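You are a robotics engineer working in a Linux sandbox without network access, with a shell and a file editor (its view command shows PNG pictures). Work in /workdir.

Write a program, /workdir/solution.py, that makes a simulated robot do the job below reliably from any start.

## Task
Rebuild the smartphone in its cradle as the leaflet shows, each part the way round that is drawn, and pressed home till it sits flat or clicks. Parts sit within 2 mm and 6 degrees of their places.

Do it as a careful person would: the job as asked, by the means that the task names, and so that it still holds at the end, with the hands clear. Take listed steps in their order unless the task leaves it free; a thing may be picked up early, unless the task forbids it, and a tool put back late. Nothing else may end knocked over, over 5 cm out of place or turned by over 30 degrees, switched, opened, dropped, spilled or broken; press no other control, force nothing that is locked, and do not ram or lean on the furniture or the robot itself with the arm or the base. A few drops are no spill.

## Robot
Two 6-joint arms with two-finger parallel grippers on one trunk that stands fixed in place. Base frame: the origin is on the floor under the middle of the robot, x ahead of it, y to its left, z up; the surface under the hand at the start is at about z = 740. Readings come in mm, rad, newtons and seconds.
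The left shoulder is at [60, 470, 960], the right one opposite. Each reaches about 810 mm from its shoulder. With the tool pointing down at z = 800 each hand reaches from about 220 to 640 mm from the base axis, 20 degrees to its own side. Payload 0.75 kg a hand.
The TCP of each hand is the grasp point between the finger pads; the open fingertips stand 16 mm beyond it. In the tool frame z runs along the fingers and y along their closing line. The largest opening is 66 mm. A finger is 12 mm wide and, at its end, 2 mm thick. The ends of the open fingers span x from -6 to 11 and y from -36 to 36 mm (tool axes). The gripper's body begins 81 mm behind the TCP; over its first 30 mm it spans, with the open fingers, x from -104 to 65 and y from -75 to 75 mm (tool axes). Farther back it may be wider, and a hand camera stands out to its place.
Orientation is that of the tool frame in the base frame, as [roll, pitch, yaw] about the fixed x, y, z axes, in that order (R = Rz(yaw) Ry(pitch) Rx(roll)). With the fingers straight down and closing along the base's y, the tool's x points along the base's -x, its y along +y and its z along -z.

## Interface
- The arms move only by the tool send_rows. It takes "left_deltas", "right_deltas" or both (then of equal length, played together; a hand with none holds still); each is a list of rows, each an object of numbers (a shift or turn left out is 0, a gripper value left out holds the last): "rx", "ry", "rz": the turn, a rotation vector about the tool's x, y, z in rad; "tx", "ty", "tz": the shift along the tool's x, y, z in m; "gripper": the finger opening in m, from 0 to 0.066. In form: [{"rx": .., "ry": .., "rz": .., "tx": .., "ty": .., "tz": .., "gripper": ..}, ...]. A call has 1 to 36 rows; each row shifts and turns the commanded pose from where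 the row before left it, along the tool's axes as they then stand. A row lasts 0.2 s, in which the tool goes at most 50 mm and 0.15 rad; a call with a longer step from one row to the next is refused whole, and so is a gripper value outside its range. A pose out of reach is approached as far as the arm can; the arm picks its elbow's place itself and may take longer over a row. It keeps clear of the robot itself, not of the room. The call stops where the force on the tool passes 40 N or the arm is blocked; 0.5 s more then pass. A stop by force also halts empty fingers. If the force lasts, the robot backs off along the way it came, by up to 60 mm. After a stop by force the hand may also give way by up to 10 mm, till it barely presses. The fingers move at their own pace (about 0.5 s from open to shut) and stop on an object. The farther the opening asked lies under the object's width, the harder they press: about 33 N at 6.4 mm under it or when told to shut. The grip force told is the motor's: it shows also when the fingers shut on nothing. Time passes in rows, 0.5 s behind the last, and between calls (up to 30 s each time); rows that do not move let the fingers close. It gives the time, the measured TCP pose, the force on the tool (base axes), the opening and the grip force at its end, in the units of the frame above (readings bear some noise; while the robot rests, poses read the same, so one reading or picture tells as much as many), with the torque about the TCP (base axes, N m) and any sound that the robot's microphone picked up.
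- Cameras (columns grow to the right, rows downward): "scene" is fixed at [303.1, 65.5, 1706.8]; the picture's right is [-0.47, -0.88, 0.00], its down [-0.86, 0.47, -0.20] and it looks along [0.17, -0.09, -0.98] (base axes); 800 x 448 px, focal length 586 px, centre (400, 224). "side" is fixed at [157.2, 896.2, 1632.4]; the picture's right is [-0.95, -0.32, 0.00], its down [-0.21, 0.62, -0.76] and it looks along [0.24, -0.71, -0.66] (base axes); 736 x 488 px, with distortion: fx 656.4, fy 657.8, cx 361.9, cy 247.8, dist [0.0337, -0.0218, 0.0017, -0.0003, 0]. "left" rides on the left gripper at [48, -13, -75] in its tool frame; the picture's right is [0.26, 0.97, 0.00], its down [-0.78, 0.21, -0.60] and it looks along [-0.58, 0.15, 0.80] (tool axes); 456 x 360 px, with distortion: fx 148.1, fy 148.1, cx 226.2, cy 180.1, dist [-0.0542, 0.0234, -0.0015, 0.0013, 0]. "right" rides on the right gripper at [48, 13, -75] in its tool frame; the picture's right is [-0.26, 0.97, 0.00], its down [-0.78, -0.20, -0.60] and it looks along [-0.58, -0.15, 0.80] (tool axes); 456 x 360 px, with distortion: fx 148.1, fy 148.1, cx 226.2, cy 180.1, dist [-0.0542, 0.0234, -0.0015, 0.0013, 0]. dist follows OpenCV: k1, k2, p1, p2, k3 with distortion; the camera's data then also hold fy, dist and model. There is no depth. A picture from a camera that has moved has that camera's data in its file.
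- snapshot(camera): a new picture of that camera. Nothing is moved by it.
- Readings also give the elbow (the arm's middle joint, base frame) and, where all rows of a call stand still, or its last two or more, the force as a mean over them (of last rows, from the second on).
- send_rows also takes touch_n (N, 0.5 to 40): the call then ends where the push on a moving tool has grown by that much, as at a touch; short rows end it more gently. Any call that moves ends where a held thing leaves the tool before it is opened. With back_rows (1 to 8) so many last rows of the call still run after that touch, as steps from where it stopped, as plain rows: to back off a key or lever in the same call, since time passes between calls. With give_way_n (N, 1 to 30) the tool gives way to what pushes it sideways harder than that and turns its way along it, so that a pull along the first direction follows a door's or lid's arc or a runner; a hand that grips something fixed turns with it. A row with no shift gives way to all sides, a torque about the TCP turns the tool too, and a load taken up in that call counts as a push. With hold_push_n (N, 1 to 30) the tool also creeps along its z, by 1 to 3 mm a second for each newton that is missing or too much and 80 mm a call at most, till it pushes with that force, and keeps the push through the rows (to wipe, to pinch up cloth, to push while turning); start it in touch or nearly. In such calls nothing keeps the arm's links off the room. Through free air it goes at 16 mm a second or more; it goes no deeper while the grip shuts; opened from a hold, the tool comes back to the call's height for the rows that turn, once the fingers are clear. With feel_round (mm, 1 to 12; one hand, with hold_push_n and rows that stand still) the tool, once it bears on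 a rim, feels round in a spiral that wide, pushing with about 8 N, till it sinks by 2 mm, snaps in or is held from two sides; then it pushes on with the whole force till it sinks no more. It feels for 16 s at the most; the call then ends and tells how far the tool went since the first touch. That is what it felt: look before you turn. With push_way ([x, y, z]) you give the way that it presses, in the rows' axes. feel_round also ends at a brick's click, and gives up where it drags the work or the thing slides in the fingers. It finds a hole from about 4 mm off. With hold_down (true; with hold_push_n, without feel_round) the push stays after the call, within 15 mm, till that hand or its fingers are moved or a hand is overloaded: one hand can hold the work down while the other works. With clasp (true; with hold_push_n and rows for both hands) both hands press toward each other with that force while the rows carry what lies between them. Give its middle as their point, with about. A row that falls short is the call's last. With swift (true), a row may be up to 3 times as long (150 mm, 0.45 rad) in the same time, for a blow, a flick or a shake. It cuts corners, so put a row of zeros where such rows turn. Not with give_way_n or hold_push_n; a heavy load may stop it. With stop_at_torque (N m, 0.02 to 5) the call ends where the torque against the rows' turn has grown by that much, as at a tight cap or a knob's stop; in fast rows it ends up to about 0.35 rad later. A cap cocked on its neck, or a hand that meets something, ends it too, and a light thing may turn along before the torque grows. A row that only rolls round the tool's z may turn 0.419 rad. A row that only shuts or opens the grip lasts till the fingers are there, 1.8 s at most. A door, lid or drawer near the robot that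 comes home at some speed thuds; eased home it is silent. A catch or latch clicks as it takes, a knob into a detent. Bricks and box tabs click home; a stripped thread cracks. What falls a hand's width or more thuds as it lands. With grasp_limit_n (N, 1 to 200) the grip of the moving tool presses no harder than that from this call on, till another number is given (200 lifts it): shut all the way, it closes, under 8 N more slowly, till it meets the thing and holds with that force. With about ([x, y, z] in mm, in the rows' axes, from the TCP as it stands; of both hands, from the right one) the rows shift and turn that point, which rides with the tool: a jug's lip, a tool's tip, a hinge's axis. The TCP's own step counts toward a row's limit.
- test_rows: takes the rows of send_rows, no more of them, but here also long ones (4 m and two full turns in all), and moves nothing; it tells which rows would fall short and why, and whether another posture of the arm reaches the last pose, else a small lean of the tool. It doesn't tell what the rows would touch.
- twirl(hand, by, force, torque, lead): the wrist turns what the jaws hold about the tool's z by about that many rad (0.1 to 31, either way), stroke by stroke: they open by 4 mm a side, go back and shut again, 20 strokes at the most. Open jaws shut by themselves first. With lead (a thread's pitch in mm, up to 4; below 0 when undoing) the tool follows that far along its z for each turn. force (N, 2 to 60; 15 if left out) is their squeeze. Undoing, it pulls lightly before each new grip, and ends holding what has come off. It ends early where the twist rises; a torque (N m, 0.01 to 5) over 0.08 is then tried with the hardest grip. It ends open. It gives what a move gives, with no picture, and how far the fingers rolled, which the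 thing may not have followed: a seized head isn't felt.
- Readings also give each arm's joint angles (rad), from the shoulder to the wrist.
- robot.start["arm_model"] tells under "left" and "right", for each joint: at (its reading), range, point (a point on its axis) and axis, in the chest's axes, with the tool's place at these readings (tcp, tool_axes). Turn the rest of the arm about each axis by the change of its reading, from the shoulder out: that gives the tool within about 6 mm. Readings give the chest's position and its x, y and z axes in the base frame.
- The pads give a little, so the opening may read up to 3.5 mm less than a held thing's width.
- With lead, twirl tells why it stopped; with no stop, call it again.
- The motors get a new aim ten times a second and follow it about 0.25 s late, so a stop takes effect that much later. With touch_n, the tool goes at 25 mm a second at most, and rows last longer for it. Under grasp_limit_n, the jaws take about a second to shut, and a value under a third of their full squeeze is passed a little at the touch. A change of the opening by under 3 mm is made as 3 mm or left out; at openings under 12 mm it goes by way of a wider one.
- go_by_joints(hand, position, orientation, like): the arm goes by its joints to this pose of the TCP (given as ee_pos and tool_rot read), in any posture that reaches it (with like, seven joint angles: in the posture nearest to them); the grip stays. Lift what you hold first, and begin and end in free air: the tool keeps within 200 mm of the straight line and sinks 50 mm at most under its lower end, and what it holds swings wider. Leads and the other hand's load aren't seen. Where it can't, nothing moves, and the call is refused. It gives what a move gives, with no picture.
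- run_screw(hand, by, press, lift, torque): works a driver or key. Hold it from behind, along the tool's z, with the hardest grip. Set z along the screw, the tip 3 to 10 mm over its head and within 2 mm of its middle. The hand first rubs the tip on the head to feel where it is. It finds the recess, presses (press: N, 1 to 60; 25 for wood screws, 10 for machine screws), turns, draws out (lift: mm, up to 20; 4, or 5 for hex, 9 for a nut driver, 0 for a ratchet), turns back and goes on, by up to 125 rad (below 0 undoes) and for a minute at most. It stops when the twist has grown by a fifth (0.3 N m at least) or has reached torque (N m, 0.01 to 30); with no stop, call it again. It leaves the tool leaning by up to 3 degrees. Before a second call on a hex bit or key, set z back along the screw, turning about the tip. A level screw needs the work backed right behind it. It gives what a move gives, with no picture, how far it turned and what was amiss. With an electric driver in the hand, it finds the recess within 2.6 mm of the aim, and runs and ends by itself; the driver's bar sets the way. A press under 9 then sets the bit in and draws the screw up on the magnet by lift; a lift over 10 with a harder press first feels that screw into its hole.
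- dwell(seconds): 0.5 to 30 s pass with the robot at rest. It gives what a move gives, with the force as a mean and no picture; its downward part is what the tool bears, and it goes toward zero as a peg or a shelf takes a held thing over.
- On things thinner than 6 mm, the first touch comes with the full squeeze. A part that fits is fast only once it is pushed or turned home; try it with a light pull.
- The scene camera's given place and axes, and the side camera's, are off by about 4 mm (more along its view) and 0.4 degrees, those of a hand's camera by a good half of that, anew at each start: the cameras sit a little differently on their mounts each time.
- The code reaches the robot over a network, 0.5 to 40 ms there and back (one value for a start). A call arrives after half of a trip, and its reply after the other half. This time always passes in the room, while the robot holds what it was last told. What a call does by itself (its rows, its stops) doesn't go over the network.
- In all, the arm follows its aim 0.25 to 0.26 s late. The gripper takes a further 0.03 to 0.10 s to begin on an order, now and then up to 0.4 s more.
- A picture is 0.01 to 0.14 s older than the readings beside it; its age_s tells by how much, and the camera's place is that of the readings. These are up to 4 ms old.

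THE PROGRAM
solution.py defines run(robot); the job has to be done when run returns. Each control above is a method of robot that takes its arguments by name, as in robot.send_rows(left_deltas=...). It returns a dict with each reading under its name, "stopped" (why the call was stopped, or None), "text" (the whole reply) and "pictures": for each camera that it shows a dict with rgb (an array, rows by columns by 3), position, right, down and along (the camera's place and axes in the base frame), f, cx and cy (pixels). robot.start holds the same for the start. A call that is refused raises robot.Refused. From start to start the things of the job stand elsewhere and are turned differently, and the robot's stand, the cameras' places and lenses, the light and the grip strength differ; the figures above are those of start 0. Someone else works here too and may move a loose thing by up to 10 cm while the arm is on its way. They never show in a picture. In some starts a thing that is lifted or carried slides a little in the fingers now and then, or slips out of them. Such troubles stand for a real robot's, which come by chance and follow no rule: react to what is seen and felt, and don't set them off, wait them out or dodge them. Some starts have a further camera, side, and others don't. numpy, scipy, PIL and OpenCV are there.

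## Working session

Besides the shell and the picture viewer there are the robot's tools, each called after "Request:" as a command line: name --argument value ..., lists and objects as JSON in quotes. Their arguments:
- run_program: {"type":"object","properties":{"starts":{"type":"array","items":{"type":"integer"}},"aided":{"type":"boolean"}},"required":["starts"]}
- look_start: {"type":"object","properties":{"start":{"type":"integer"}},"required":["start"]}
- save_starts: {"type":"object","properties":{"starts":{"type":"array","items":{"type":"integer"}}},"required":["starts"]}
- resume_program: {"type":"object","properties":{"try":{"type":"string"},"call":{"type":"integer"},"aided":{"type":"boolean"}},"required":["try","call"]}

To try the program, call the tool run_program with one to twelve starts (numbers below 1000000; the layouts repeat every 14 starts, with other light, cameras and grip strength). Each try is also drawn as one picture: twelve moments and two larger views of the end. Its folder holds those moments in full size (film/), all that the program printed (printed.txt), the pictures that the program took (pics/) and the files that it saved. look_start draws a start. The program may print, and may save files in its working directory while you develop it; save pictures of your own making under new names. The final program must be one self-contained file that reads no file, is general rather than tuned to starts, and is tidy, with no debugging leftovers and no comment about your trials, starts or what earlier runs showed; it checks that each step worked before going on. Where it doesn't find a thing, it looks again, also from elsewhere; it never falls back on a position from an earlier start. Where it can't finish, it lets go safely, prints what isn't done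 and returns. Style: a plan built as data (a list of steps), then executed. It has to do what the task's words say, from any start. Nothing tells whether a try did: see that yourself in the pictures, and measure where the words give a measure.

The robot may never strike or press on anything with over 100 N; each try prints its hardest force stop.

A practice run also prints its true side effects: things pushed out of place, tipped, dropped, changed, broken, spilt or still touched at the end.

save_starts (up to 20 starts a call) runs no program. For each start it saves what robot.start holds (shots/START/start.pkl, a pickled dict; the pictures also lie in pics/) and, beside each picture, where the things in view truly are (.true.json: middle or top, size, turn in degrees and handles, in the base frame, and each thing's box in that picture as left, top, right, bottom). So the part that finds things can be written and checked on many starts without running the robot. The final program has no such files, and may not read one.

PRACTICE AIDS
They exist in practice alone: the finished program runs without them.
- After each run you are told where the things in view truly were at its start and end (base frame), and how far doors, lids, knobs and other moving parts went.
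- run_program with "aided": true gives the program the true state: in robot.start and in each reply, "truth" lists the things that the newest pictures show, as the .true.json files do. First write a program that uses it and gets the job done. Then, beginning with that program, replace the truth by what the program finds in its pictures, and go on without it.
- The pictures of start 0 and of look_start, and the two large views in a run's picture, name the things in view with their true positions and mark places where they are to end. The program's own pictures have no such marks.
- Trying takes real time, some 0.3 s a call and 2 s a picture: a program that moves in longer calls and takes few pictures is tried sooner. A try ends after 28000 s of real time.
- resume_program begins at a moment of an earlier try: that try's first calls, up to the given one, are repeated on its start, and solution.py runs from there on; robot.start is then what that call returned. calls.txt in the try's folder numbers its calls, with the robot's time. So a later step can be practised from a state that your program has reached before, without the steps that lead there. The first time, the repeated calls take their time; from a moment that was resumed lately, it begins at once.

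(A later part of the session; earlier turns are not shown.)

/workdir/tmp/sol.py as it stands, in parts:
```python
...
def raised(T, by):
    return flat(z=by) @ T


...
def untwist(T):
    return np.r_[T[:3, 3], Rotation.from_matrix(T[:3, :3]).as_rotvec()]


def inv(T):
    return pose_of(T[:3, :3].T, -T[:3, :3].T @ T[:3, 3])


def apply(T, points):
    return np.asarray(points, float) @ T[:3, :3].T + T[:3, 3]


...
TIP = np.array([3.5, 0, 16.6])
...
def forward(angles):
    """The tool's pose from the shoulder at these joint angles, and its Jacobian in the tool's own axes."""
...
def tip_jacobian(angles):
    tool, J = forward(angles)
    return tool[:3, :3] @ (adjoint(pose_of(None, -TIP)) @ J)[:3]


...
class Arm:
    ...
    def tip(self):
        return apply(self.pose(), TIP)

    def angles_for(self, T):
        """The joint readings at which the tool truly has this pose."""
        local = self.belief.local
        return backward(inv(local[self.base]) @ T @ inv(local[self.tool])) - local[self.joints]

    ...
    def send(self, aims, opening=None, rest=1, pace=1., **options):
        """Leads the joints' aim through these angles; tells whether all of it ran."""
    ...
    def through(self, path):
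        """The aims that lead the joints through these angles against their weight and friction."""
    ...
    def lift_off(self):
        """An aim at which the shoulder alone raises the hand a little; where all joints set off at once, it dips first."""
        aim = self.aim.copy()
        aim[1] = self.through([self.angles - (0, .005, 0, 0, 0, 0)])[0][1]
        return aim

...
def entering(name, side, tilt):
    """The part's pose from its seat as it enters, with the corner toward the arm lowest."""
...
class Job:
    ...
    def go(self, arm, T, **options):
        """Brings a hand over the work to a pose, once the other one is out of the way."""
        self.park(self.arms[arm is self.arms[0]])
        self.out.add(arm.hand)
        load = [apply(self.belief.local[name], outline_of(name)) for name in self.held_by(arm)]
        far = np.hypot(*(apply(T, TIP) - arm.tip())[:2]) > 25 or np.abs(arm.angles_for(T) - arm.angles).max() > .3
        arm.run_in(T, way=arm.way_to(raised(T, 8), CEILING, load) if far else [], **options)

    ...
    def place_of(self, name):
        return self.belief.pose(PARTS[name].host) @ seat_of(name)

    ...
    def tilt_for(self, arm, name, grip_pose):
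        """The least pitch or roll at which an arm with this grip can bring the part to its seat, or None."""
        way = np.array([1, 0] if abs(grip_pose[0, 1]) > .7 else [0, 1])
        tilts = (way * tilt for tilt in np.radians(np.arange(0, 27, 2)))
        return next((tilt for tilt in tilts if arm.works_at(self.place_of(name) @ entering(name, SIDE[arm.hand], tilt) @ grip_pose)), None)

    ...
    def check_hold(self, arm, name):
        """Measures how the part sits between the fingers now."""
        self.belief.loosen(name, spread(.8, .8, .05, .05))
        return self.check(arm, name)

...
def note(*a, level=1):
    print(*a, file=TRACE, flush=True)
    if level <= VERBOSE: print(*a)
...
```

```bash
cd /workdir && cat src/e_sight.py; cat src/z_debug.py; cat tmp/s.sh; cat build.py
```

```text
# ------------------------------------------------------------------------------------------------ sight

WORK_DEPTH = 690.


def tones(colours):
    """Colours in terms in which a change of the light is a mere shift."""
    bright = np.maximum(colours[..., :1], 0)
    return np.concatenate([.5 * np.log((bright + 30) / 200), 2 * colours[..., 1:] / (bright + 50)], -1)


class Sight:
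    """Measures and finds things in the pictures of the hand cameras."""

    def __init__(self, robot, belief):
        self.robot, self.belief = robot, belief

    def bodies(self, names, seen_from=None):
        return [(SHAPES[name], self.belief.pose(name, seen_from)) for name in names]

    def others(self, but):
        return [name for name in self.belief.local if name in SHAPES and name not in but]

    def fingers(self, arm):
        return finger_shape(arm.opening), self.belief.pose(arm.tool, arm.camera)

    def picture(self, arm):
        taken = self.robot.snapshot(camera=arm.hand)['pictures'][arm.hand]
        log_picture(self, arm, taken)  #D
        return Picture(taken, arm.blur)

    def match(self, arm, picture, name, without=()):
        """Fits a thing, with what lies on it, to a picture."""
        T, J = self.belief.locate(name, arm.camera)
        prior = J @ self.belief.cov @ J.T + np.diag(np.square(spread(.06, .1, .001, .001)))
        names = [] if name == arm.tool else self.belief.family(name, without)
        still = self.bodies(self.others(names), arm.camera) + [(TABLE, self.belief.pose(None, arm.camera))]
        moving, still = (self.bodies(names, arm.camera), still + [self.fingers(arm)]) if names else ([self.fingers(arm)], still)
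        size = np.abs(moving[0][0].corners[:, :2]).max()
        doubt = np.sqrt(np.diag(prior) @ np.square([1, 1, .3, .3 * size, .3 * size, size])) * picture.focal[0] / np.linalg.norm(T[:3, 3])
        steps = [step for step, limit in ((6, 6), (3, 2.5), (1.7, 1)) if doubt > limit and size > 6 * step] + [1, 1]
        shift, information, template = align(picture, moving, still, T, prior, steps)
        return template, (J, prior, shift, information)

    def accept(self, arm, name, template, finding):
        likeness, support = template.likeness(), template.support()
        log_match(arm, name, template, finding, likeness, support)  #D
        if likeness < .62 or support < (np.clip(1.25 - likeness, .3, .45) if name in PARTS else .3):
            return False
        self.belief.learn(*finding)
        if likeness > .8:
            arm.blur = float(np.sqrt(np.clip(arm.blur ** 2 + template.softer, .3, 2.5)))
        return True

    def see(self, arm, picture, name, without=()):
        """Tells whether a thing shows where it is believed to be, and takes in its exact pose if so."""
        return self.accept(arm, name, *self.match(arm, picture, name, without))

    def tell_ends_apart(self, arm, picture, name):
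        """Takes a part to lie the other way round if the picture is more like that."""
        def rating(pose):
            self.belief.local[name] = pose
            template = self.match(arm, picture, name)[0]
            return template.likeness() + template.support()

        pose = self.belief.local[name]
        turned = pose @ flat(yaw=np.pi)
        note('   ends', name, '%.2f %.2f' % (rating(pose), rating(turned)), level=2)  #D
        if rating(turned) > rating(pose) + .05:
            self.belief.put(name, self.belief.parent[name], turned, spread(3, 1.5, .05, .1))

    def relief(self, x, y, half, pitch, but):
        """A function that gives the height of the known things under points, for a square around (x, y)."""
        bodies = [(TABLE, np.eye(4))] + self.bodies(self.others(but))
        heights = from_above(bodies, x, y, half, pitch)[2]

        def height_under(points):
            cells = np.clip(np.round((np.asarray(points)[..., :2] - (x, y)) / pitch).astype(int) + len(heights) // 2, 0, len(heights) - 1)
            return heights[cells[..., 1], cells[..., 0]]
        return height_under

    def candidates(self, arm, picture, name, centre, radius, yaws, count):
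        """Level poses around centre at which the picture is more like the thing's top view than like the known things."""
        family = self.belief.family(name)
        bodies, camera = self.bodies(family, name), self.belief.pose(arm.camera)
        corners = np.vstack([apply(T, shape.corners) for shape, T in bodies])
        extent, plane = np.hypot(*corners[:, :2].T).max(), centre[2] + .6 * corners[:, 2].max()
        pitch = max(extent / 45, .8 * (camera[2, 3] - plane) / picture.focal[0])
        half = extent + 6 * pitch
        paints, known, _ = from_above([(TABLE, np.eye(4))] + self.bodies(self.others(family)), *centre[:2], radius + half, pitch)
        steps = (np.arange(len(known)) - len(known) // 2) * pitch
        x, y = np.meshgrid(steps + centre[0], steps + centre[1])
        points = apply(inv(camera), np.c_[x.ravel(), y.ravel(), np.full(x.size, plane)])
        colours, inside = picture.sample(points, 1)
        hidden = grow(raster([self.fingers(arm)], -2, -2, .02, 200, 200)[0] > 0, 2)
        cells = np.clip(np.round((points[:, :2] / np.maximum(points[:, 2:], 1) + 2) / .02), 0, 199).astype(int)
        inside = (inside & ~hidden[cells[:, 1], cells[:, 0]]).reshape(x.shape) & (paints != UNKNOWN)[known] & (x < WORK_DEPTH)
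        image, behind = tones(colours).reshape(*x.shape, 3), tones(np.array([colour_of(paint) for paint in paints]))[known]
        for limit in (.18, .12, .08):
            plain = inside & np.isin(paints, ('table', 'mat'))[known] & (np.linalg.norm((image - behind)[..., 1:], axis=2) < limit)
            image -= np.median((image - behind)[plain], axis=0) if plain.any() else 0

        def misfit(tone):
            return np.float32(np.minimum(np.square(image - tone).sum(2) / .08, 1) * inside)

        def mean_under(layer, mask, weights=1):
            return cv2.matchTemplate(np.float32(layer), np.float32(mask * weights / mask.sum()), cv2.TM_CCORR)

        strange, scores = misfit(behind), []
        gains = {paint: strange - misfit(tones(colour_of(paint))) for shape, _ in bodies for paint in set(shape.paints) & set(PAINTS)}
        for yaw in yaws:
            paints, pattern, _ = from_above([(shape, flat(yaw=yaw) @ T) for shape, T in bodies], 0, 0, half, pitch)
            body = (paints != UNKNOWN)[pattern]
            core, ring = ~grow(~body, 1), grow(body, 5) & ~grow(body, 3)
            drawn = smooth(np.float32(tones(np.array([colour_of(paint) for paint in paints]))[pattern]), .7)
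            drawn -= drawn[core].mean(0)
            colours = sum(mean_under(gains[paint], body, pattern == number) for number, paint in enumerate(paints) if paint in gains)
            common = sum(mean_under(image[..., i], core, drawn[..., i]) for i in range(3))
            variance = mean_under(np.square(image).sum(2), core) - sum(mean_under(image[..., i], core) ** 2 for i in range(3))
            markings = 2 * common / (variance + np.square(drawn[core]).sum(1).mean() + .001) * mean_under(inside, core) ** 3
            scores.append(colours + markings - .7 * mean_under(np.where(inside, strange, .3), ring))
        scores, found = np.array(scores), []
        for _ in range(count):
            which, row, column = np.unravel_index(scores.argmax(), scores.shape)
            found.append(flat(*(centre[:2] + (np.array([column, row]) - scores.shape[1] // 2) * pitch), centre[2], yaws[which]))
            note('     rough %.3f' % scores.max(), found[-1][:2, 3], np.degrees(yaws[which]).round(), level=3)  #D
            for layer, yaw in zip(scores, yaws):
                if np.cos(yaw - yaws[which]) > .7 or len(found) > 2:
                    cv2.circle(layer, (column, row), 8, -9, -1)
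        return found

    def search(self, arm, picture, name, centre, radius, yaws, sigma):
        """Looks for a thing around a point; takes in the best match, or else leaves the belief as it is."""
        belief, loose = self.belief, name in PARTS
        before = dict(belief.local), dict(belief.parent), belief.cov.copy()
        poses = self.candidates(arm, picture, name, np.array(centre, float), radius, yaws, 8)
        if loose:
            poses = self.resting(arm, name, poses, centre, radius)
        results = []
        for pose in poses:
            belief.put(name, None, pose, sigma)
            template, finding = self.match(arm, picture, name)
            results.append((template.likeness() + template.support(), pose, template, finding))
            note('   candidate', name, pose[:3, 3], np.degrees(yaw_of(pose)).round(), '%.2f %.2f' % (template.likeness(), template.support()), level=2)  #D
            if results[-1][0] > 1.5:
                break
        if results:
            _, pose, template, finding = max(results, key=lambda result: result[0])
            belief.put(name, None, pose, sigma)
            if template.support() > .45 and self.accept(arm, name, template, finding):
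                belief.loosen(name, sigma / 2)
                self.see(arm, picture, name)
                return True
        belief.local, belief.parent, belief.cov = before
        return False

    def resting(self, arm, name, poses, centre, radius):
        """Moves poses along the line of sight onto what lies under them, and leaves out those that other parts take up."""
        (length, width, height), eye = PARTS[name].size, self.belief.pose(arm.camera)[:3, 3]
        height_under = self.relief(*centre[:2], radius + 100, 2, self.belief.family(name))
        kept = []
        for pose in poses:
            z = np.median(height_under(apply(pose, at_height(np.vstack([rect(length * s, width * s) for s in (.1, .3, .5)]), 0))))
            x, y, _ = eye + (pose[:3, 3] - eye) * (eye[2] - z - .6 * height) / (eye[2] - pose[2, 3] - .6 * height)
            taken = [other for other in self.others([name, FRAME, BOARD]) if other in PARTS
                     and np.hypot(*(self.belief.pose(other)[:2, 3] - (x, y))) < 7]
            if z > TABLE_Z - 5 and not taken:
                kept.append(flat(x, y, z, yaw_of(pose)))
        return kept
# ---- development harness
import traceback, io
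LOG, PANELS, VERBOSE, TRACE = [], [], 1, open('trace.txt', 'w') if os.path.basename(os.getcwd()) not in ('workdir', 'src') else io.StringIO()
def note(*a, level=1):
    print(*a, file=TRACE, flush=True)
    if level <= VERBOSE: print(*a)
def log_picture(sight, arm, taken):
    b = sight.belief
    LOG.append(dict(tag=str(arm.time), cam=arm.hand, pic=taken, read=arm.reply, opening=arm.opening, blur=arm.blur, parents=dict(b.parent),
                    poses={n: b.pose(n, arm.camera) for n in b.local}, world=b.pose(arm.camera)))
    note(f'  picture {len(LOG) - 1} t={arm.time}', level=2)
def panel(tpl, scale):
    if tpl.empty: return np.zeros((20, 60, 3), np.uint8)
    B = np.linalg.inv(RGB_TO_YCC).T; h, w = tpl.size
    x, y = np.meshgrid(tpl.low[0] + tpl.pitch * np.arange(w), tpl.low[1] + tpl.pitch * np.arange(h))
    raw = tpl.picture.sample(np.c_[x.ravel(), y.ravel(), np.ones(h * w)] * 100, 1)[0].reshape(h, w, 3) @ B
    mod = tpl.palette[tpl.label] @ B; mod[tpl.at] = tpl.model @ B
    return np.hstack([cv2.resize(np.clip(a, 0, 255).astype(np.uint8)[::-1, ::-1, ::-1], None, fx=scale, fy=scale, interpolation=cv2.INTER_CUBIC) for a in (raw, mod)])
def log_match(arm, name, tpl, finding, likeness, support):
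    import dbg
    J, prior, shift, information = finding
    note(f'   see {arm.hand[0]} {name:15s} like {likeness:.2f} sup {support:.2f} shift', shift[:3], (shift[3:] * 1e3).round(), 'chi %.1f' % np.sqrt(shift @ np.linalg.solve(prior, shift)), 'blur %.2f' % arm.blur,
         level=1 if likeness < .6 or support < .35 else 2)
    if name in PARTS and (max(tpl.size) < 130 or name in ('back cover',) or likeness < .6) or likeness < .6:
        PANELS.append(dbg.label(panel(tpl, 1 if max(tpl.size) > 130 else 2), f'{len(LOG) - 1} {name[:6]} {likeness:.2f} {support:.2f}'))
class Counted:
    def __init__(self, robot, count=0): self._robot, self.count, self.start, self.Refused, self.truth = robot, count, robot.start, robot.Refused, None
    def __getattr__(self, name):
        def call(**k):
            self.count += 1
            r = getattr(self._robot, name)(**k)
            if r.get('truth'): self.truth = r['truth']
            return r
        return call
def checkpoint(job, tag):
    robot = job.robot
    state = dict(belief=vars(job.belief), arms=[{k: v for k, v in vars(a).items() if k not in ('robot', 'belief')} for a in job.arms],
                 job={k: v for k, v in vars(job).items() if k not in ('robot', 'belief', 'arms', 'sight')}, count=robot.count)
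    pickle.dump(state, open(f'ck_{robot.count}.pkl', 'wb'))
    told = ''
    for t in robot.truth or []:
        if t['name'].replace('flat ', '').startswith(tag.partition(' ')[2]): told = f"truth {t['centre']} yaw {t['yaw']} tilt {t['tilt']} {t['foot_top_z']}"
    note('CK', robot.count, tag, 't=%.0f' % max(a.time for a in job.arms), told, level=1 if tag.startswith(('held', 'placed')) else 0)
    if tag == STOP: raise KeyboardInterrupt
def restore(robot, path):
    state = pickle.load(open(path, 'rb'))
    job = Job.__new__(Job); job.robot = Counted(robot, state['count']); job.belief = Belief(); vars(job.belief).update(state['belief']); vars(job).update(state['job'])
    job.arms = []
    for d in state['arms']:
        a = Arm.__new__(Arm); vars(a).update(d, robot=job.robot, belief=job.belief); job.arms.append(a)
    job.sight = Sight(job.robot, job.belief)
    return job
def experiment(job):
    for job.step in range(getattr(job, 'step', 0), len(PLAN)):
        action, *names = PLAN[job.step]
        if action is Job.survey and 'module mat' in job.belief.local: continue
        action(job, *names)
        if action is Job.survey:
            for n in ('cradle', *MATS, 'back cover'): note(n, untwist(job.belief.pose(n)) * (1, 1, 1, 57.3, 57.3, 57.3), level=1)
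            checkpoint(job, 'survey')
    job.withdraw()
    note('FINISHED', level=-1)
RESUME = STOP = None
def run(robot):
    import dbg
    t0 = time.process_time()
    job = restore(robot, RESUME) if RESUME else Job(Counted(robot))
    try: experiment(job)
    except KeyboardInterrupt: pass
    except Exception: note(traceback.format_exc()[-700:], level=-1)
    finally:
        pickle.dump(LOG, open('log.pkl', 'wb'))
        for i in range(0, len(PANELS), 40): cv2.imwrite(f'fits{i // 40}.png', dbg.sheet(PANELS[i:i + 40]))
        note('END calls', job.robot.count, 'pictures', len(LOG), 'cpu %.0f' % (time.process_time() - t0), level=-1)
python3 tmp/sum.py $(ls runs | grep "^$1_") | grep -v '^[a-z ]*: \([lr][-0-9/]*> \)\?[lr][-0-9/t]* \(D[-0-9.]*\|H[0-9/.]*\) ([0-9.,-]*)\( P[0-9]*+ ([0-9.,-]*)\)\? @[0-9]*$'
"""python3 build.py [debug] [resume=runs/X/ck_N.pkl] [stop='done battery'] [exp=file] [v=1] [out=solution.py]"""
import sys,glob,re
args=dict(a.partition('=')[::2] for a in sys.argv[1:])
files=sorted(glob.glob('/workdir/src/[a-y]_*.py'))
text='\n\n'.join(open(f).read() for f in files)
if 'debug' in args:
    text+='\n\n'+open('/workdir/src/z_debug.py').read()
    if 'resume' in args: text+=f"\nRESUME={('/workdir/'+args['resume'])!r}\n"
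    if 'stop' in args: text+=f"\nSTOP={args['stop']!r}\n"
    if 'v' in args: text+=f"\nVERBOSE={args['v']}\n"
    if 'exp' in args: text+='\n'+open(args['exp']).read()
else:
    text=''.join(l for l in text.splitlines(True) if not l.rstrip().endswith('#D'))
    text=re.sub(r'\n\n\n(?=    )','\n\n',text)
open(args.get('out','/workdir/solution.py'),'w').write(text)
compile(text,'solution','exec')
```

```bash
cd /workdir && ls runs | tail -22 && sh tmp/s.sh 058 | cut -c1-260 && python3 tmp/dr3.py 058 | tail -30
```

```text
056_start29
056_start38
056_start45
056_start47
056_start48
056_start49
056_start50
056_start51
057_start45
057_start46
057_start47
057_start48
058_start45
058_start47
058_start52
058_start53
058_start54
058_start55
058_start56
058_start57
058_start58
058_start59
== 058_start45
battery: l0/28t0 D-3.3 D-3.3 <heard: pop']> D-3.4 SHIFT l0/28t0 D0.1 (0.2,0.5) @651
 P17- (0.4,-0.1) P17- (0.5,-0.1) P22- (0.5,-0.0) @701
 P17- (1.0,0.6) P17- (1.1,0.6) P22- (1.1,0.8) @807
 P17- (0.4,0.4) P17- (0.5,-0.0) P22- (0.7,-0.3) @855
 P17- (0.5,0.4) P17- (0.6,0.5) P22- (0.5,0.3) @975
 P17- (0.5,0.1) P17- (0.5,-0.1) P22- (0.5,0.1) @1021
back cove: l1/10t2 H8/0.0 (1.0,6.0)[y0 t6] l0/28t0 H10/0.0 (1.0,0.5) P22+ (0.2,-0.5) @1112
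 FINISHED END calls 1113 pictures 237 cpu 135
== 058_start47
screen fr: l0/28> r0/28t0 found r0/28t0 H1/0.0 (0.2,0.3) @61
main came: r0/36t4 H1/4.1 (0.9,0.9) N (1.1,0.9) N (0.5,0.9) P7+ (0.2,-0.2) @216
 FINISHED END calls 747 pictures 179 cpu 99
== 058_start52
vibration: r0/28t0 D0.7 (1.4,1.4)[y-6 t8] N (0.4,-0.0) @258
 FINISHED END calls 696 pictures 175 cpu 87
== 058_start53
earpiece: r0/28> l0/28t0 found l-90/39t0 D0.9 (0.6,0.6) @90
vibration: r0/28t0 D-6.5 D-0.5 (1.7,1.8)[y-5 t11] N (0.2,0.3) @271
battery: l0/28t0 BACKMOVED l0/28t0 D-0.1 (0.4,0.7) @552
speaker c: r0/36t4 H15/2.2 (2.1,1.3)[y-3 t1] <heard: pop']> P27- (2.5,1.0)[y-5 t1] l0/28t0 H3/0.0 (0.7,2.1)[y0 t1] P27+ (1.0,0.7)[y1 t1] @665
 P17- (0.7,0.7) P17- (0.7,0.7) P22- (0.9,0.8) @716
 P17- (0.3,0.2) P17- (0.6,0.1) P22- (0.7,-0.1) @761
 P17- (0.8,0.2) P17- (0.8,0.2) P22- (0.6,0.1) @882
 P17- (0.5,0.0) P17- (0.6,0.0) P22- (0.7,0.2) @927
back cove: l0/20t0 l0/28t0 H3/0.0 (0.5,0.6) P22+ (0.2,-0.4) @971
 FINISHED END calls 972 pictures 230 cpu 129
== 058_start54
vibration: r0/28t0 D-5.2 D-4.9 D-7.2 SHIFT l0/28t0 D0.6 (0.3,-0.1) @322
battery: l-90/28> BACKMOVED l-90/28> l0/28t0 D-0.5 (0.3,0.8) @645
back cove: l180/10> found l0/20t0 H4/0.0 (0.7,0.2) P27+ (0.6,-0.8) @820
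 FINISHED END calls 821 pictures 188 cpu 97
== 058_start55
loudspeak: r90/36t0 D-5.4 D-3.1 D-5.5 SHIFT l0/28t0 found l-90/28t0 D-0.4 (0.4,0.4) @330
charging : r90/36t0 H2/0.0 (0.4,1.8) P17- (0.5,1.7) P12+ (0.4,0.6) @391
main boar: l0/36t0 <stopped  (): the held thing left t> DROP@409 found l90/28> found l-90/20> l0/36t0 MISS13 l0/28t0 <stopped  (): the held thing left t> MISS-4 l0/28t0 MISS-5 l0/28t0 MISS-3 l0/28t0 MISS4 l0/20t4 MISS-4 l0/20t4 MISS-4 l0/28t0 MISS4 l0/28t0 D-0
speaker c: r0/36t6 H15/1.0 (2.1,1.6)[y-3 t1] P17+ (1.9,-0.4) @898
board cov: r0/28> l0/36t0 <stopped  (): the held thing left t> DROP@933 found l0/36t0 H2/0.0 (0.6,1.0) P17+ (0.2,0.1) @977
 FINISHED END calls 1061 pictures 222 cpu 135
== 058_start56
 FINISHED END calls 825 pictures 192 cpu 100
== 058_start57
earpiece: r0/28> l0/28t6 found l-90/28> l0/28t6 D-0.4 (0.4,0.4) @117
vibration: r0/28t0 D-0.9 (1.4,1.7)[y-5 t12] N (0.5,0.2) @282
main boar: l0/28t0 D2.8 D-0.3 (0.2,0.1) @419
board cov: r0/28> l0/36t0 <stopped  (): the held thing left t> DROP@681 found l0/36t0 MISS-4 l0/36t0 MISS-4 l-1/31t0 H3/0.0 (0.4,1.2) P17+ (0.2,0.0) @766
 FINISHED END calls 833 pictures 192 cpu 104
== 058_start58
wide came: r0/36t0 H5/1.6 (0.3,1.6) P17- (0.1,1.4) P17+ (0.4,0.3) @158
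back cove: l0/28> l180/28> l0/28> r0/28t0 H5/0.0 (1.1,0.1) P22+ (0.9,0.0) @711
 FINISHED END calls 712 pictures 172 cpu 94
== 058_start59
vibration: r0/28t0 D-3.6 D-4.7 D-6.8 SHIFT l0/28t0 D0.5 (0.3,0.0) @296
loudspeak: r90/28t0 SHIFT l0/28t0 D0.8 (0.2,0.5) @353
charging : r90/36t0 H2/0.0 (0.4,1.2) P17- (0.7,1.4) P12+ (0.3,0.3) @410
card read: r0/28> l0/36t0 H1/0.2 (1.8,1.5)[y1 t1] P7+ (0.5,0.6) @504
battery: l0/28t0 D-3.3 D-3.1 D-5.9 SHIFT l0/28t0 D-0.1 (0.3,0.6) @664
 FINISHED END calls 832 pictures 205 cpu 113
earpiece 10 bad 0 first bad 0/10 ok: z [-1.4 -1.4 -1.3] [0.6 0.5 0.5] pic z -1.1 xy0 [0.8 0.8] [0.6 0.7]
vibration unit 17 bad 7 first bad 3/12 ok: z [-2.  -2.1 -1.9] [0.6 0.6 0.6] pic z -1.9 xy0 [0.  0.2] [0.5 0.4]
     058_start53 r0/28 0 [-1.5  2.4 -2. ] [-5.5  1.3 -1.6] [-6.6  0.9 -1.5] [-6.5  1.8 -1. ]
     058_start54 r0/28 0 [-0.8  0.7 -2. ] [-3.2 -3.2 -2.3] [-5.  -5.4 -2.4] [-4.2 -5.  -2.3]
     058_start54 r0/28 1 [-1.   0.1 -2.2] [-2.  -2.3 -2.5] [-4.  -4.  -2.5] [-4.9 -3.6 -2.2]
     058_start54 r0/28 2 [ 0.7  1.3 -2. ] [-1.1 -3.3 -2. ] [-3.7 -6.5 -2.4] [-4.3 -6.9 -2.4]
     058_start59 r0/28 0 [-0.3  0.2 -1.5] [-0.1 -1.1 -1.9] [-2.  -3.3 -2.4] [-3.5 -3.3 -1.6]
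     058_start59 r0/28 1 [-0.7  0.1 -2.2] [-1.7 -1.9 -2.5] [-3.4 -4.2 -2.8] [-4.  -4.7 -2.2]
     058_start59 r0/28 2 [ 0.5  0.  -1.9] [-1.1 -3.2 -2.6] [-2.9 -6.  -2.6] [-3.9 -6.5 -2.2]
loudspeaker 13 bad 3 first bad 1/11 ok: z [-1.6 -1.6 -1.3] [0.5 0.5 0.4] pic z -1.1 xy0 [0.5 0.1] [0.4 0.5]
     058_start55 r90/36 0 [ 1.5  1.1 -0.7] [ 0.1 -2.8 -0.6] [-2.1 -5.6 -0.5] [-2.1 -5.4  0.3]
     058_start55 r90/36 1 [ 1.   0.5 -0.1] [ 0.1 -1.6 -0.3] [-0.5 -3.2 -0.2] [-0.8 -3.1  0.3]
     058_start55 r90/36 2 [ 1.6  0.2 -0. ] [ 1.2 -1.8  0.1] [-2.  -5.4  0.3] [-1.9 -5.5  0.6]
main board 11 bad 1 first bad 1/10 ok: z [-0.7 -1.  -0.9] [0.9 0.9 0.9] pic z -0.6 xy0 [0.3 0.9] [0.8 0.4]
     058_start57 l0/28 0 [-0.8  2.2 -1.6] [-1.2  1.8 -1.4] [-1.5  1.9 -1.6] [-0.5  2.6 -1.2]
battery 16 bad 6 first bad 2/12 ok: z [-0.6 -1.  -0.8] [0.4 0.4 0.3] pic z -0.6 xy0 [0.3 1.5] [0.8 0.7]
     058_start45 l0/28 0 [0.2 1.3 0.6] [-1.  -1.   0.6] [-4.2 -1.9  1. ] [-3.3 -1.9  2.3]
     058_start45 l0/28 1 [-0.7  0.8  0.1] [-2.  0.  0.] [-3.5 -1.   0.5] [-3.3 -1.7  2.8]
     058_start45 l0/28 2 [1.2 0.6 0. ] [-0.7 -1.1  0.4] [-3.5 -2.8  0.3] [-3.4 -2.6  1.5]
     058_start59 l0/28 0 [1.7 1.8 1.5] [-0.7 -1.6  1.4] [-3.  -3.2  1.7] [-3.1 -3.2  2.7]
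     058_start59 l0/28 1 [0.3 1.2 1. ] [-1.5 -0.6  1.1] [-3.  -2.1  1.4] [-3.1 -1.9  3. ]
     058_start59 l0/28 2 [1.2 1.6 0.9] [-1.1 -1.2  1.2] [-3.6 -3.8  0.7] [-3.6 -4.9  1.8]
```

```bash
cd /workdir && awk '/LEG speaker cover/{p=1} p{print} /done speaker cover/{exit}' runs/058_start53/trace.txt | grep -v '^   see\|picture' | cut -c1-200 | head -90
```

```text
LEG speaker cover right cost 4.1 heading 0 lean 36 tilt [0. 4.]
   run t=916.7 miss [ 2.53 -2.77 -1.84] [-15.45  -8.28   0.78] F [-2.6 -3.6  3. ] sag [-2. -0.  4.  2. -6.  4.] q [ 0.64  0.42  2.17 -1.68  0.27 -1.14]
   OFFSET speaker cover [ -36.63 -293.89  -16.27    5.38   -2.14  184.97]
   run t=918.7 miss [ 0.63 -2.37 -0.99] [-3.97 -0.12 -6.57] F [-2.7 -2.8  3.6] sag [-1. -2.  3.  0. -4. -1.] q [ 0.63  0.48  2.16 -1.92  0.26 -0.91]
   run t=920.6 miss [-0.24  0.96 -0.15] [-1.16  1.4   7.85] F [-2.9 -3.6  3.3] sag [-1. -1.  3. -1. -3.  2.] q [ 0.63  0.48  2.16 -1.91  0.27 -0.9 ]
   OFFSET speaker cover [ -36.68 -293.84  -16.21    5.07   -2.24  184.48]
   run t=923.3 miss [-0.17  0.36 -0.63] [-1.49  0.21  7.31] F [-3.6 -4.3  2.8] sag [-2. -1.  2. -1. -2.  7.] q [ 0.63  0.49  2.16 -1.89  0.27 -0.92]
   run t=925.0 miss [1.23 0.95 0.92] [ 1.19 -2.06 -1.86] F [-4.2 -3.3  3.3] sag [-1. -1.  3. -0. -2.  6.] q [ 0.63  0.51  2.16 -1.97  0.27 -0.85]
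   run t=926.7 miss [-0.07  1.12  1.53] [ 3.87 -4.28 -1.29] F [-3.4 -1.6  5. ] sag [-1. -0.  3.  2. -4.  5.] q [ 0.63  0.51  2.15 -1.95  0.27 -0.87]
   run t=928.5 miss [-0.42  0.34 -0.81] [ 3.01  2.48 -5.53] F [-2.3 -1.2  4.4] sag [-1. -0.  3.  3. -2.  2.] q [ 0.63  0.5   2.16 -1.97  0.27 -0.86]
   run t=930.2 miss [ 0.11 -0.13  0.94] [-4.58 -4.73  6.  ] F [-3.3 -3.6  2.7] sag [-1. -0.  3.  2. -4.  4.] q [ 0.63  0.51  2.15 -1.96  0.27 -0.85]
   run t=931.9 miss [0.6  0.52 0.36] [ 2.17 -2.07  2.29] F [-2.9 -2.   4.2] sag [-1. -0.  3.  2. -4.  4.] q [ 0.63  0.51  2.16 -1.95  0.28 -0.86]
   at [0.6  0.52 0.36] opening 66
   shut [0.59 0.11 0.55] width 54.0 of 55
CK 573 held speaker cover t=935 truth [451.0, -248.0, 784.0] yaw -79.0 tilt 3 [782.0, 786.0]
   run t=939.5 miss [-1.86  2.2   5.68] [ 6.02 -4.79  1.69] F [-0.9 -4.   1.7] sag [-3.  1.  8. 15. -3.  5.] q [ 1.03  1.15  0.65 -0.6   1.04 -1.91]
   OFFSET speaker cover [  1.24  -3.52  17.3   -1.42 -48.92  -6.91]
   run t=941.8 miss [0.05 1.19 0.51] [ 4.98 -0.68 -2.4 ] F [ -6.9 -12.8   1.6] sag [-3.  3.  9. 20. -4.  4.] q [ 1.    1.12  0.72 -0.53  0.96 -1.92]
   OFFSET speaker cover [-0.27 -1.57 12.48 24.6   4.29 -3.81]
   run t=944.2 miss [ 1.   -1.96 -0.86] [ 0.2  -0.21 -0.97] F [ -6.2 -12.1   1.6] sag [-3.  2.  9. 22. -3.  2.] q [ 1.    1.09  0.78 -0.53  0.89 -1.89]
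   run t=945.9 miss [ 0.28 -0.74 -0.49] [-4.81 -0.02 -3.06] F [ -6.5 -11.9   2.8] sag [-2.  2.  9. 21. -3.  1.] q [ 1.    1.09  0.8  -0.53  0.87 -1.89]
   run t=947.6 miss [-1.07 -0.64 -2.29] [-4.57  1.68  5.86] F [ -6.7 -12.3   3.1] sag [-3.  2.  8. 19. -2.  3.] q [ 1.    1.1   0.78 -0.54  0.88 -1.88]
   run t=949.4 miss [-0.66 -0.2  -2.  ] [-0.46  1.65 -3.39] F [ -7.1 -11.2   2.9] sag [-3.  2.  7. 19. -1.  1.] q [ 1.    1.09  0.79 -0.54  0.87 -1.89]
   run t=951.1 miss [-0.39 -0.65 -2.1 ] [-2.75  3.47  3.92] F [ -6.8 -11.7   3.6] sag [-3.  1.  6. 17.  1.  3.] q [ 1.    1.1   0.79 -0.54  0.88 -1.87]
   run t=952.8 miss [ 0.51 -0.65 -1.9 ] [-2.72  3.4   3.95] F [ -6.9 -12.7   4.8] sag [-3.  1.  5. 16.  3.  4.] q [ 1.    1.09  0.79 -0.54  0.87 -1.87]
   run t=954.5 miss [ 0.3  -1.15 -1.95] [-7.44 -7.25  3.13] F [ -7.4 -11.2   4.3] sag [-3. -0.  4. 13.  1.  4.] q [ 1.    1.09  0.79 -0.53  0.87 -1.88]
   run t=956.3 miss [-0.92 -0.04 -1.7 ] [0.65 3.21 3.99] F [ -6.9 -10.8   5.1] sag [-3. -0.  3. 12.  2.  6.] q [ 1.    1.1   0.78 -0.54  0.88 -1.88]
   run t=958.0 miss [-0.17 -1.41 -1.78] [-1.25 -1.63  0.8 ] F [ -7.9 -11.1   4.4] sag [-3. -0.  3. 13.  1.  5.] q [ 1.    1.1   0.78 -0.53  0.88 -1.89]
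   run t=959.7 miss [ 0.76 -0.33 -1.34] [ 1.61  6.14 -5.32] F [ -7.2 -11.    6.3] sag [-3. -1.  2. 13.  4.  3.] q [ 1.    1.09  0.8  -0.55  0.87 -1.88]
   run t=961.4 miss [ 0.3  -1.33 -1.91] [-1.04  1.18 -1.13] F [-2.8 -3.2  4.5] sag [-3. -1.  2. 13.  5.  2.] q [ 1.    1.1   0.79 -0.54  0.87 -1.88]
   run t=963.2 miss [ 0.72 -2.67 -1.7 ] [-2.77 -0.8  -1.37] F [-5.9 -9.3  6.4] sag [-3. -2.  1. 12.  5.  1.] q [ 1.    1.1   0.78 -0.53  0.88 -1.88]
   run t=964.9 miss [ 1.01 -0.73 -1.38] [ 1.43 -0.99 -2.53] F [ -6.8 -11.2   7.1] sag [-2. -2.  0. 13.  5.  0.] q [ 1.    1.09  0.79 -0.54  0.87 -1.88]
   run t=966.6 miss [ 0.46 -0.7  -1.45] [-5.18  1.29 -2.72] F [ -7.5 -11.9   8.6] sag [-2. -3.  0. 11.  6. -1.] q [ 1.    1.09  0.81 -0.54  0.86 -1.88]
   run t=968.3 miss [-1.02  1.17  0.1 ] [-1.02 -1.02  0.89] F [ -7.8 -12.3   7.7] sag [-3. -2.  0. 11.  6. -1.] q [ 1.    1.09  0.8  -0.54  0.87 -1.88]
   run t=970.1 miss [-0.    1.55  3.76] [ 4.77 -4.34  3.56] F [ -7.8 -11.5   4.3] sag [-3. -2.  1. 11.  6. -0.] q [ 1.    1.1   0.79 -0.54  0.87 -1.88]
   run t=971.8 miss [0.83 2.21 3.51] [ 6.44 -6.62  7.61] F [ -6.7 -11.4   4.5] sag [-3. -1.  1. 13.  5.  1.] q [ 1.    1.1   0.8  -0.54  0.88 -1.87]
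   run t=973.5 miss [1.42 1.34 3.55] [ 0.55 -6.24 -1.01] F [ -6.2 -10.1   4.5] sag [-2. -1.  2. 13.  3.  1.] q [ 1.    1.09  0.81 -0.54  0.86 -1.87]
  HOVER speaker cover 15 lift 2.2 [-1.42 -1.4   2.96] [69.  6.  1.]
   room 10
   run t=983.0 miss [-1.4  -0.12 -0.14] [-4.54 -4.76  0.75] F [-6.   8.3  2. ] sag [  1.  -2.   2.  -8. -10.  -5.] q [-0.94  0.81  1.28  0.65  0.8   1.76]
   run t=986.0 miss [ 0.72  1.27 -0.64] [2.17 3.1  1.72] F [-4.1  7.9  2.4] sag [ 1. -0.  1. -5. -4. -1.] q [-1.07  0.72  1.45  0.72  0.8   1.57]
   run t=988.7 miss [ 0.56  0.28 -1.  ] [ 3.18 -0.83 -3.38] F [-3.6  5.4  2.6] sag [ 2. -0.  0. -2. -3. -5.] q [-0.92  0.59  1.72  0.82  0.63  1.54]
  INSPECT speaker cover 3 [ -0.5   -0.46   0.64 -13.51  33.74 -59.16] misfit [2.14 1.34]
CK 604 placed speaker cover t=989 truth [488.0, 45.0, 770.0] yaw -93.0 tilt 1 [769.0, 771.0]
   run t=992.1 miss [-1.58 -2.    2.37] [ -6.01 -10.53   1.42] F [-5.4  6.1  1.7] sag [-0. -2.  3. -6. -8. -4.] q [-0.83  0.78  1.37  0.35  0.55  2.44]
   run t=993.8 miss [1.08 0.33 0.3 ] [-0.14 -1.67 -3.95] F [-5.8  6.9  2.5] sag [ 1. -1.  3. -5. -8. -5.] q [-0.84  0.78  1.38  0.38  0.53  2.4 ]
   run t=995.5 miss [1.09 1.07 0.09] [-1.08  0.61  0.2 ] F [-5.8  7.2  2.9] sag [ 2. -0.  3. -6. -8. -2.] q [-0.84  0.79  1.38  0.38  0.52  2.4 ]
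   run t=997.2 miss [0.46 0.75 0.12] [ 3.74 -1.5   2.27] F [-5.9  6.5  3.1] sag [ 2. -0.  3. -5. -8. -2.] q [-0.84  0.79  1.38  0.37  0.52  2.4 ]
   push 7 [0.81 0.18 0.63] F [-2.3  2.7 10.9] aim1 0.821 False
   push 12 [0.93 0.17 0.95] F [-0.2 -0.4 16.9] aim1 0.836 False
   push 17 [ 1.18 -0.18  1.21] F [ 1.5 -3.3 20.1] aim1 0.850 False
   push 22 [ 1.36 -0.62  1.3 ] F [ 6.3 -8.4 23.8] aim1 0.865 False
NEWS 1002.8 ['heard: snap']
   push 27 [ 1.66 -1.22  1.64] F [ 4.7 -6.9 25.4] aim1 0.880 True
NEWS 1005.1 ['heard: pop']
  PRESSED speaker cover 27 False
   run t=1007.8 miss [-0.19 -1.6   0.11] [-1.98 -1.76 -2.82] F [-5.3  7.1  1.5] sag [ 1. -2.  3. -8. -9. -6.] q [-0.94  0.8   1.3   0.65  0.79  1.75]
   run t=1010.7 miss [-0.8   1.15 -1.09] [ 1.92  7.9  -0.58] F [-3.1  7.2  2.1] sag [ 0. -1.  2. -7. -0. -5.] q [-1.07  0.72  1.45  0.72  0.8   1.56]
   run t=1013.2 miss [ 1.08  0.28 -0.91] [ 3.   -2.11 -4.93] F [-4.9  5.5  1.2] sag [ 1. -1.  1. -3. -2. -9.] q [-0.92  0.59  1.72  0.82  0.63  1.54]
  INSPECT speaker cover 3 [ -0.22  -0.59   0.76   1.93  22.72 -81.63] misfit [2.49 1.  ]
CK 621 placed speaker cover t=1013 truth [488.0, 45.0, 770.0] yaw -95.0 tilt 1 [769.0, 771.0]
LEG speaker cover left cost 0.0 heading 0 lean 28 tilt [0. 0.]
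   run t=1016.8 miss [-0.05 -0.81  2.52] [-2.12 -5.81  2.35] F [-6.1  8.6  2. ] sag [ 1. -1.  4. -6. -5. -7.] q [-0.88  0.83  1.19  0.4   0.83  2.08]
   OFFSET speaker cover [ -0.21  -0.6    0.76   0.07  22.21 -83.13]
   run t=1019.1 miss [ 0.74 -1.18 -0.49] [ 0.18 -2.62 -1.7 ] F [-6.2  7.1  2.2] sag [ 1. -2.  3. -6. -6. -8.] q [-0.88  0.85  1.21  0.43  0.79  2.04]
   OFFSET speaker cover [ -0.26  -0.59   0.83  -1.1   23.04 -84.36]
   run t=1022.3 miss [0.19 0.98 0.21] [ 1.32 -4.72 -0.84] F [-6.4  7.3  2.6] sag [  2.  -2.   4.  -6. -10.  -8.] q [-0.88  0.87  1.19  0.42  0.79  2.05]
   run t=1024.0 miss [ 0.91  0.47 -0.18] [ 1.56 -2.97  1.66] F [-6.5  7.8  2.5] sag [  2.  -2.   3.  -4. -11.  -7.] q [-0.88  0.87  1.2   0.42  0.78  2.04]
   run t=1025.8 miss [-0.85  0.54  0.26] [-3.79  0.32  4.88] F [-6.2  8.3  2.2] sag [  1.  -2.   3.  -6. -11.  -5.] q [-0.88  0.88  1.19  0.43  0.78  2.04]
   run t=1027.5 miss [ 0.12 -0.72  0.13] [ 1.09  2.22 -1.61] F [-6.3  7.8  2.1] sag [ 2. -2.  4. -5. -9. -6.] q [-0.89  0.87  1.21  0.44  0.78  2.03]
   at [ 0.12 -0.72  0.13] opening 66
   shut [-0.53  0.38  0.08] width 54.1 of 55
CK 632 held speaker cover t=1031 truth [489.0, 43.0, 795.0] yaw -95.0 tilt 1 [794.0, 796.0]
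   run t=1032.5 miss [-0.8   0.02  0.52] [ 1.18 -2.29 -3.43] F [-5.8  7.8  2.4] sag [  1.  -2.   3.  -5. -10.  -8.] q [-0.9   0.86  1.17  0.47  0.85  1.94]
   OFFSET speaker cover [ 1.09 -0.21 19.19 17.69 34.92  0.22]
   run t=1034.6 miss [ 0.59  0.07 -0.29] [-1.41  2.61  4.45] F [-6.4  8.4  0.9] sag [ 1. -2.  4. -8. -7. -2.] q [-0.91  0.85  1.23  0.54  0.79  1.86]
   OFFSET speaker cover [ -0.86  -0.27  10.44 -31.43 -10.41  -5.14]
   run t=1037.1 miss [ 0.29 -0.08 -0.15] [-0.62 -2.86 -5.4 ] F [-5.8  9.4  2.4] sag [ 1. -2.  3. -9. -8. -5.] q [-0.91  0.88  1.18  0.53  0.84  1.88]
   run t=1038.9 miss [ 0.49  0.77 -0.02] [ 2.81 -0.98 -0.09] F [-6.6  7.7  2.5] sag [ 2. -2.  3. -9. -8. -6.] q [-0.91  0.89  1.18  0.53  0.83  1.88]
   run t=1040.6 miss [0.19 0.96 0.08] [ 1.02 -1.09  0.94] F [-5.2  7.7  1.4] sag [ 2. -1.  3. -9. -8. -5.] q [-0.91  0.89  1.18  0.53  0.83  1.88]
   run t=1042.3 miss [-0.05  0.89 -0.57] [-0.96  2.73  5.01] F [-4.9  7.6  2.6] sag [ 2. -1.  3. -9. -7. -2.] q [-0.91  0.89  1.18  0.53  0.82  1.88]
   run t=1044.0 miss [-0.02  0.57 -0.41] [ 2.73 -1.04  0.83] F [-5.6  8.8  2.6] sag [ 2. -1.  3. -9. -8. -2.] q [-0.91  0.89  1.18  0.53  0.83  1.88]
  HOVER speaker cover 3 lift 0.0 [ 0.01 -0.57  2.81] [-3.  1. -1.]
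   room 10
   run t=1048.5 miss [-1.69  0.83 -1.94] [4.2  6.23 0.37] F [-3.2  5.1  2.5] sag [ 1. -0.  2. -6. -3. -1.] q [-0.94  0.8   1.29  0.66  0.79  1.75]
   run t=1051.4 miss [0.49 0.19 0.39] [-1.22 -2.11  0.85] F [-3.7  7.   1.8] sag [ 2.  0.  2. -7. -3.  1.] q [-1.07  0.72  1.45  0.71  0.8   1.57]
   run t=1054.1 miss [ 0.36 -0.24 -0.04] [  4.07  -2.71 -10.54] F [-4.3  6.   3.2] sag [ 2.  0.  2. -2. -3. -9.] q [-0.92  0.59  1.71  0.82  0.63  1.54]
  INSPECT speaker cover 3 [ -0.65  -0.5    0.81 -25.69  65.09  -2.01] misfit [0.71 2.11]
CK 649 placed speaker cover t=1054 truth [488.0, 45.0, 770.0] yaw -90.0 tilt 1 [769.0, 771.0]
   run t=1057.2 miss [ 0.17 -1.71  1.79] [ -2.79 -11.74   3.84] F [-6.3  6.6  1.7] sag [  2.  -1.   4.  -5. -11.  -6.] q [-0.84  0.77  1.37  0.34  0.55  2.44]
```

```bash
cd /workdir && cat > tmp/x1.py <<'EOF'
def experiment(job):
    job.misses = Counter()
    arm, name = job.arms[1], 'speaker cover'
    tilt = job.tilt_for(arm, name, inv(job.belief.local[name]))
    for above in (18, 8):
        job.go(arm, raised(job.place_of(name) @ entering(name, -1, tilt) @ inv(job.belief.local[name]), above))
        job.check_hold(arm, name)
    T = raised(job.place_of(name) @ entering(name, -1, tilt) @ inv(job.belief.local[name]), 2.2)
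    for rise in (8, 8, 8, 8, 8, 8, 16, 16, 16, 16):
        goal = arm.angles_for(T)
        J, wrist = tip_jacobian(goal), np.array([.016 * np.sign(goal[3]), .016, .012])
        run = np.r_[np.linalg.solve(J[:, :3], (0, 0, -rise) - J[:, 3:] @ wrist), wrist]
        aims = [arm.lift_off()] + arm.through([goal - share * run for share in (1, .7, .35, 0)])
        arm.send(aims[:2])
        up = (arm.angles - goal) * 1e3, arm.tip() - apply(T, TIP)
        arm.send(aims[2:])
        miss = apply(T, TIP) - arm.tip()
        note('run', (run * 1e3).round(), 'up', up[0].round(), up[1].round(1), 'end', ((arm.angles - goal) * 1e3).round(), 'miss', miss.round(1), 'F', arm.force, level=0)
        (A, _), (B, _) = forward(arm.angles), forward(goal)
        arm.sag = arm.sag + .4 * np.r_[B[:3, 3] - A[:3, 3], untwist(B @ inv(A))[3:]]
EOF
python3 build.py debug resume=runs/058_start53/ck_573.pkl exp=tmp/x1.py v=0
```

```text
(no output)
```

Request:
resume_program --try "058_start53" --call 573 --aided true

```text
start 53: the program ran to its end; ended at 967 s after 24 calls; force stops 0; side effects: sp speaker cover is still touched; picture: runs/059_start53/film.png
truly, at the start (base frame, mm): screen frame middle [532.0, 211.0, 756.0], turned -79.0 degrees; earpiece middle [618.0, -236.0, 755.0], turned -80.0 degrees; loudspeaker middle [542.0, -124.0, 756.0], turned -80.0 degrees; vibration unit middle [564.0, -246.0, 756.0], turned -80.0 degrees; main board middle [398.0, 186.0, 755.0], turned -79.0 degrees; flat battery pack middle [381.0, 274.0, 756.0], turned -79.0 degrees; main camera middle [596.0, -114.0, 756.0], turned -80.0 degrees; wide camera middle [607.0, -175.0, 756.0], turned -80.0 degrees; charging socket block middle [553.0, -185.0, 756.0],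 turned -80.0 degrees; chip shield middle [493.0, -161.0, 754.0], turned -80.0 degrees; card reader middle [505.0, -229.0, 754.0], turned -80.0 degrees; board cover middle [435.0, -161.0, 754.0], turned -80.0 degrees; speaker cover middle [451.0, -249.0, 754.0], turned -80.0 degrees; back cover middle [471.0, 386.0, 748.0], turned 11.0 degrees; module mat middle [523.0, -191.0, 746.0], turned -80.0 degrees; wide plug middle [355.0, -458.0, 744.0], turned -90.0 degrees
truly, at the end (base frame, mm): screen frame middle [540.0, 46.0, 761.0], turned -90.0 degrees; earpiece middle [596.0, 28.0, 764.0], turned -90.0 degrees; loudspeaker middle [488.0, 61.0, 765.0], turned -90.0 degrees; vibration unit middle [488.0, 24.0, 765.0], turned -90.0 degrees; main board middle [571.0, 46.0, 764.0], turned -90.0 degrees; flat battery pack middle [528.0, 45.0, 765.0], turned -90.0 degrees; main camera middle [594.0, 65.0, 766.0], turned -88.0 degrees; wide camera middle [595.0, 49.0, 765.0], turned -90.0 degrees; charging socket block middle [488.0, 40.0, 765.0], turned -88.0 degrees; chip shield middle [571.0, 57.0, 766.0], turned -92.0 degrees; card reader middle [571.0, 32.0, 766.0], turned -89.0 degrees; board cover middle [435.0, -161.0, 754.0], turned -80.0 degrees; speaker cover middle [489.0, 44.0, 776.0], turned -90.0 degrees; back cover middle [471.0, 386.0, 748.0], turned 11.0 degrees; wide parts mat middle [473.0, 246.0, 746.0], turned -79.0 degrees; module mat middle [523.0, -191.0, 746.0], turned -80.0 degrees
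run [  5.  28. -28. -16.  16.  12.] up [ -5. -26.  34.  16. -19.  -8.] [-1.2 -1.5  4.6] end [ 0.  0. -6. -2.  5.  2.] miss [-0.9  0.1 -1.3] F [ -5.6 -11.5   3. ]
run [  5.  28. -28. -16.  16.  12.] up [ -5. -28.  37.  17. -22.  -3.] [-1.9 -1.2  4.2] end [ 0.  5. -5.  1.  5.  0.] miss [0.1 0.5 1.4] F [ -6.9 -11.6   2.7]
run [  5.  28. -28. -16.  16.  12.] up [ -2. -25.  31.  12. -15.  -1.] [-2.4  0.   4.9] end [ 0. -2. -2.  2.  4.  1.] miss [-0.1 -0.7 -1.5] F [ -6.5 -11.9   3. ]
run [  5.  28. -28. -16.  16.  12.] up [ -5. -27.  39.  23. -26. -12.] [-2.  -0.6  4. ] end [-0.  1.  2. -2. -5.  2.] miss [-0.7  0.1  0.9] F [ 0.1 -2.   0.9]
run [  5.  28. -28. -16.  16.  12.] up [ -2. -27.  38.  12. -25.  -1.] [-1.9 -0.3  4.9] end [ 2. -1.  4. -2. -4.  3.] miss [0.4 0.1 0.2] F [ -6.9 -11.    2.9]
run [  5.  28. -28. -16.  16.  12.] up [ -4. -31.  39.  20. -20. -11.] [-1.9 -0.7  5.6] end [-0. -1. -3.  4.  2.  0.] miss [-0.4 -0.5 -1.5] F [ -8.4 -12.3   3.6]
run [  5.  48. -41. -16.  16.  12.] up [ -4. -47.  52.  14. -24.  -3.] [-1.2 -1.4 12.3] end [ 2. -2.  7. -3. -3.  6.] miss [0.6 0.6 0.8] F [ -6.8 -11.6   2.6]
run [  5.  48. -41. -16.  16.  12.] up [ -5. -47.  47.  15. -16.  -6.] [-1.7 -1.3 12.8] end [ 1.  0.  3. -6. -2.  5.] miss [-0.4  0.5  0.5] F [ -6.4 -12.2   3.5]
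run [  5.  47. -41. -16.  16.  12.] up [ -6. -52.  58.  16. -29.  -6.] [-1.2 -1.5 13. ] end [ 1.  3. -1. -3.  1.  3.] miss [-0.3  0.   0.8] F [ -7.  -12.9   2. ]
run [  5.  47. -41. -16.  16.  12.] up [ -8. -45.  40.  26. -16. -14.] [-0.  -0.9 13.8] end [-1. -1. -1.  2. -0. -3.] miss [-1.1  0.6 -0.2] F [ -6.8 -11.4   2.5]
END calls 597 pictures 2 cpu 1
```

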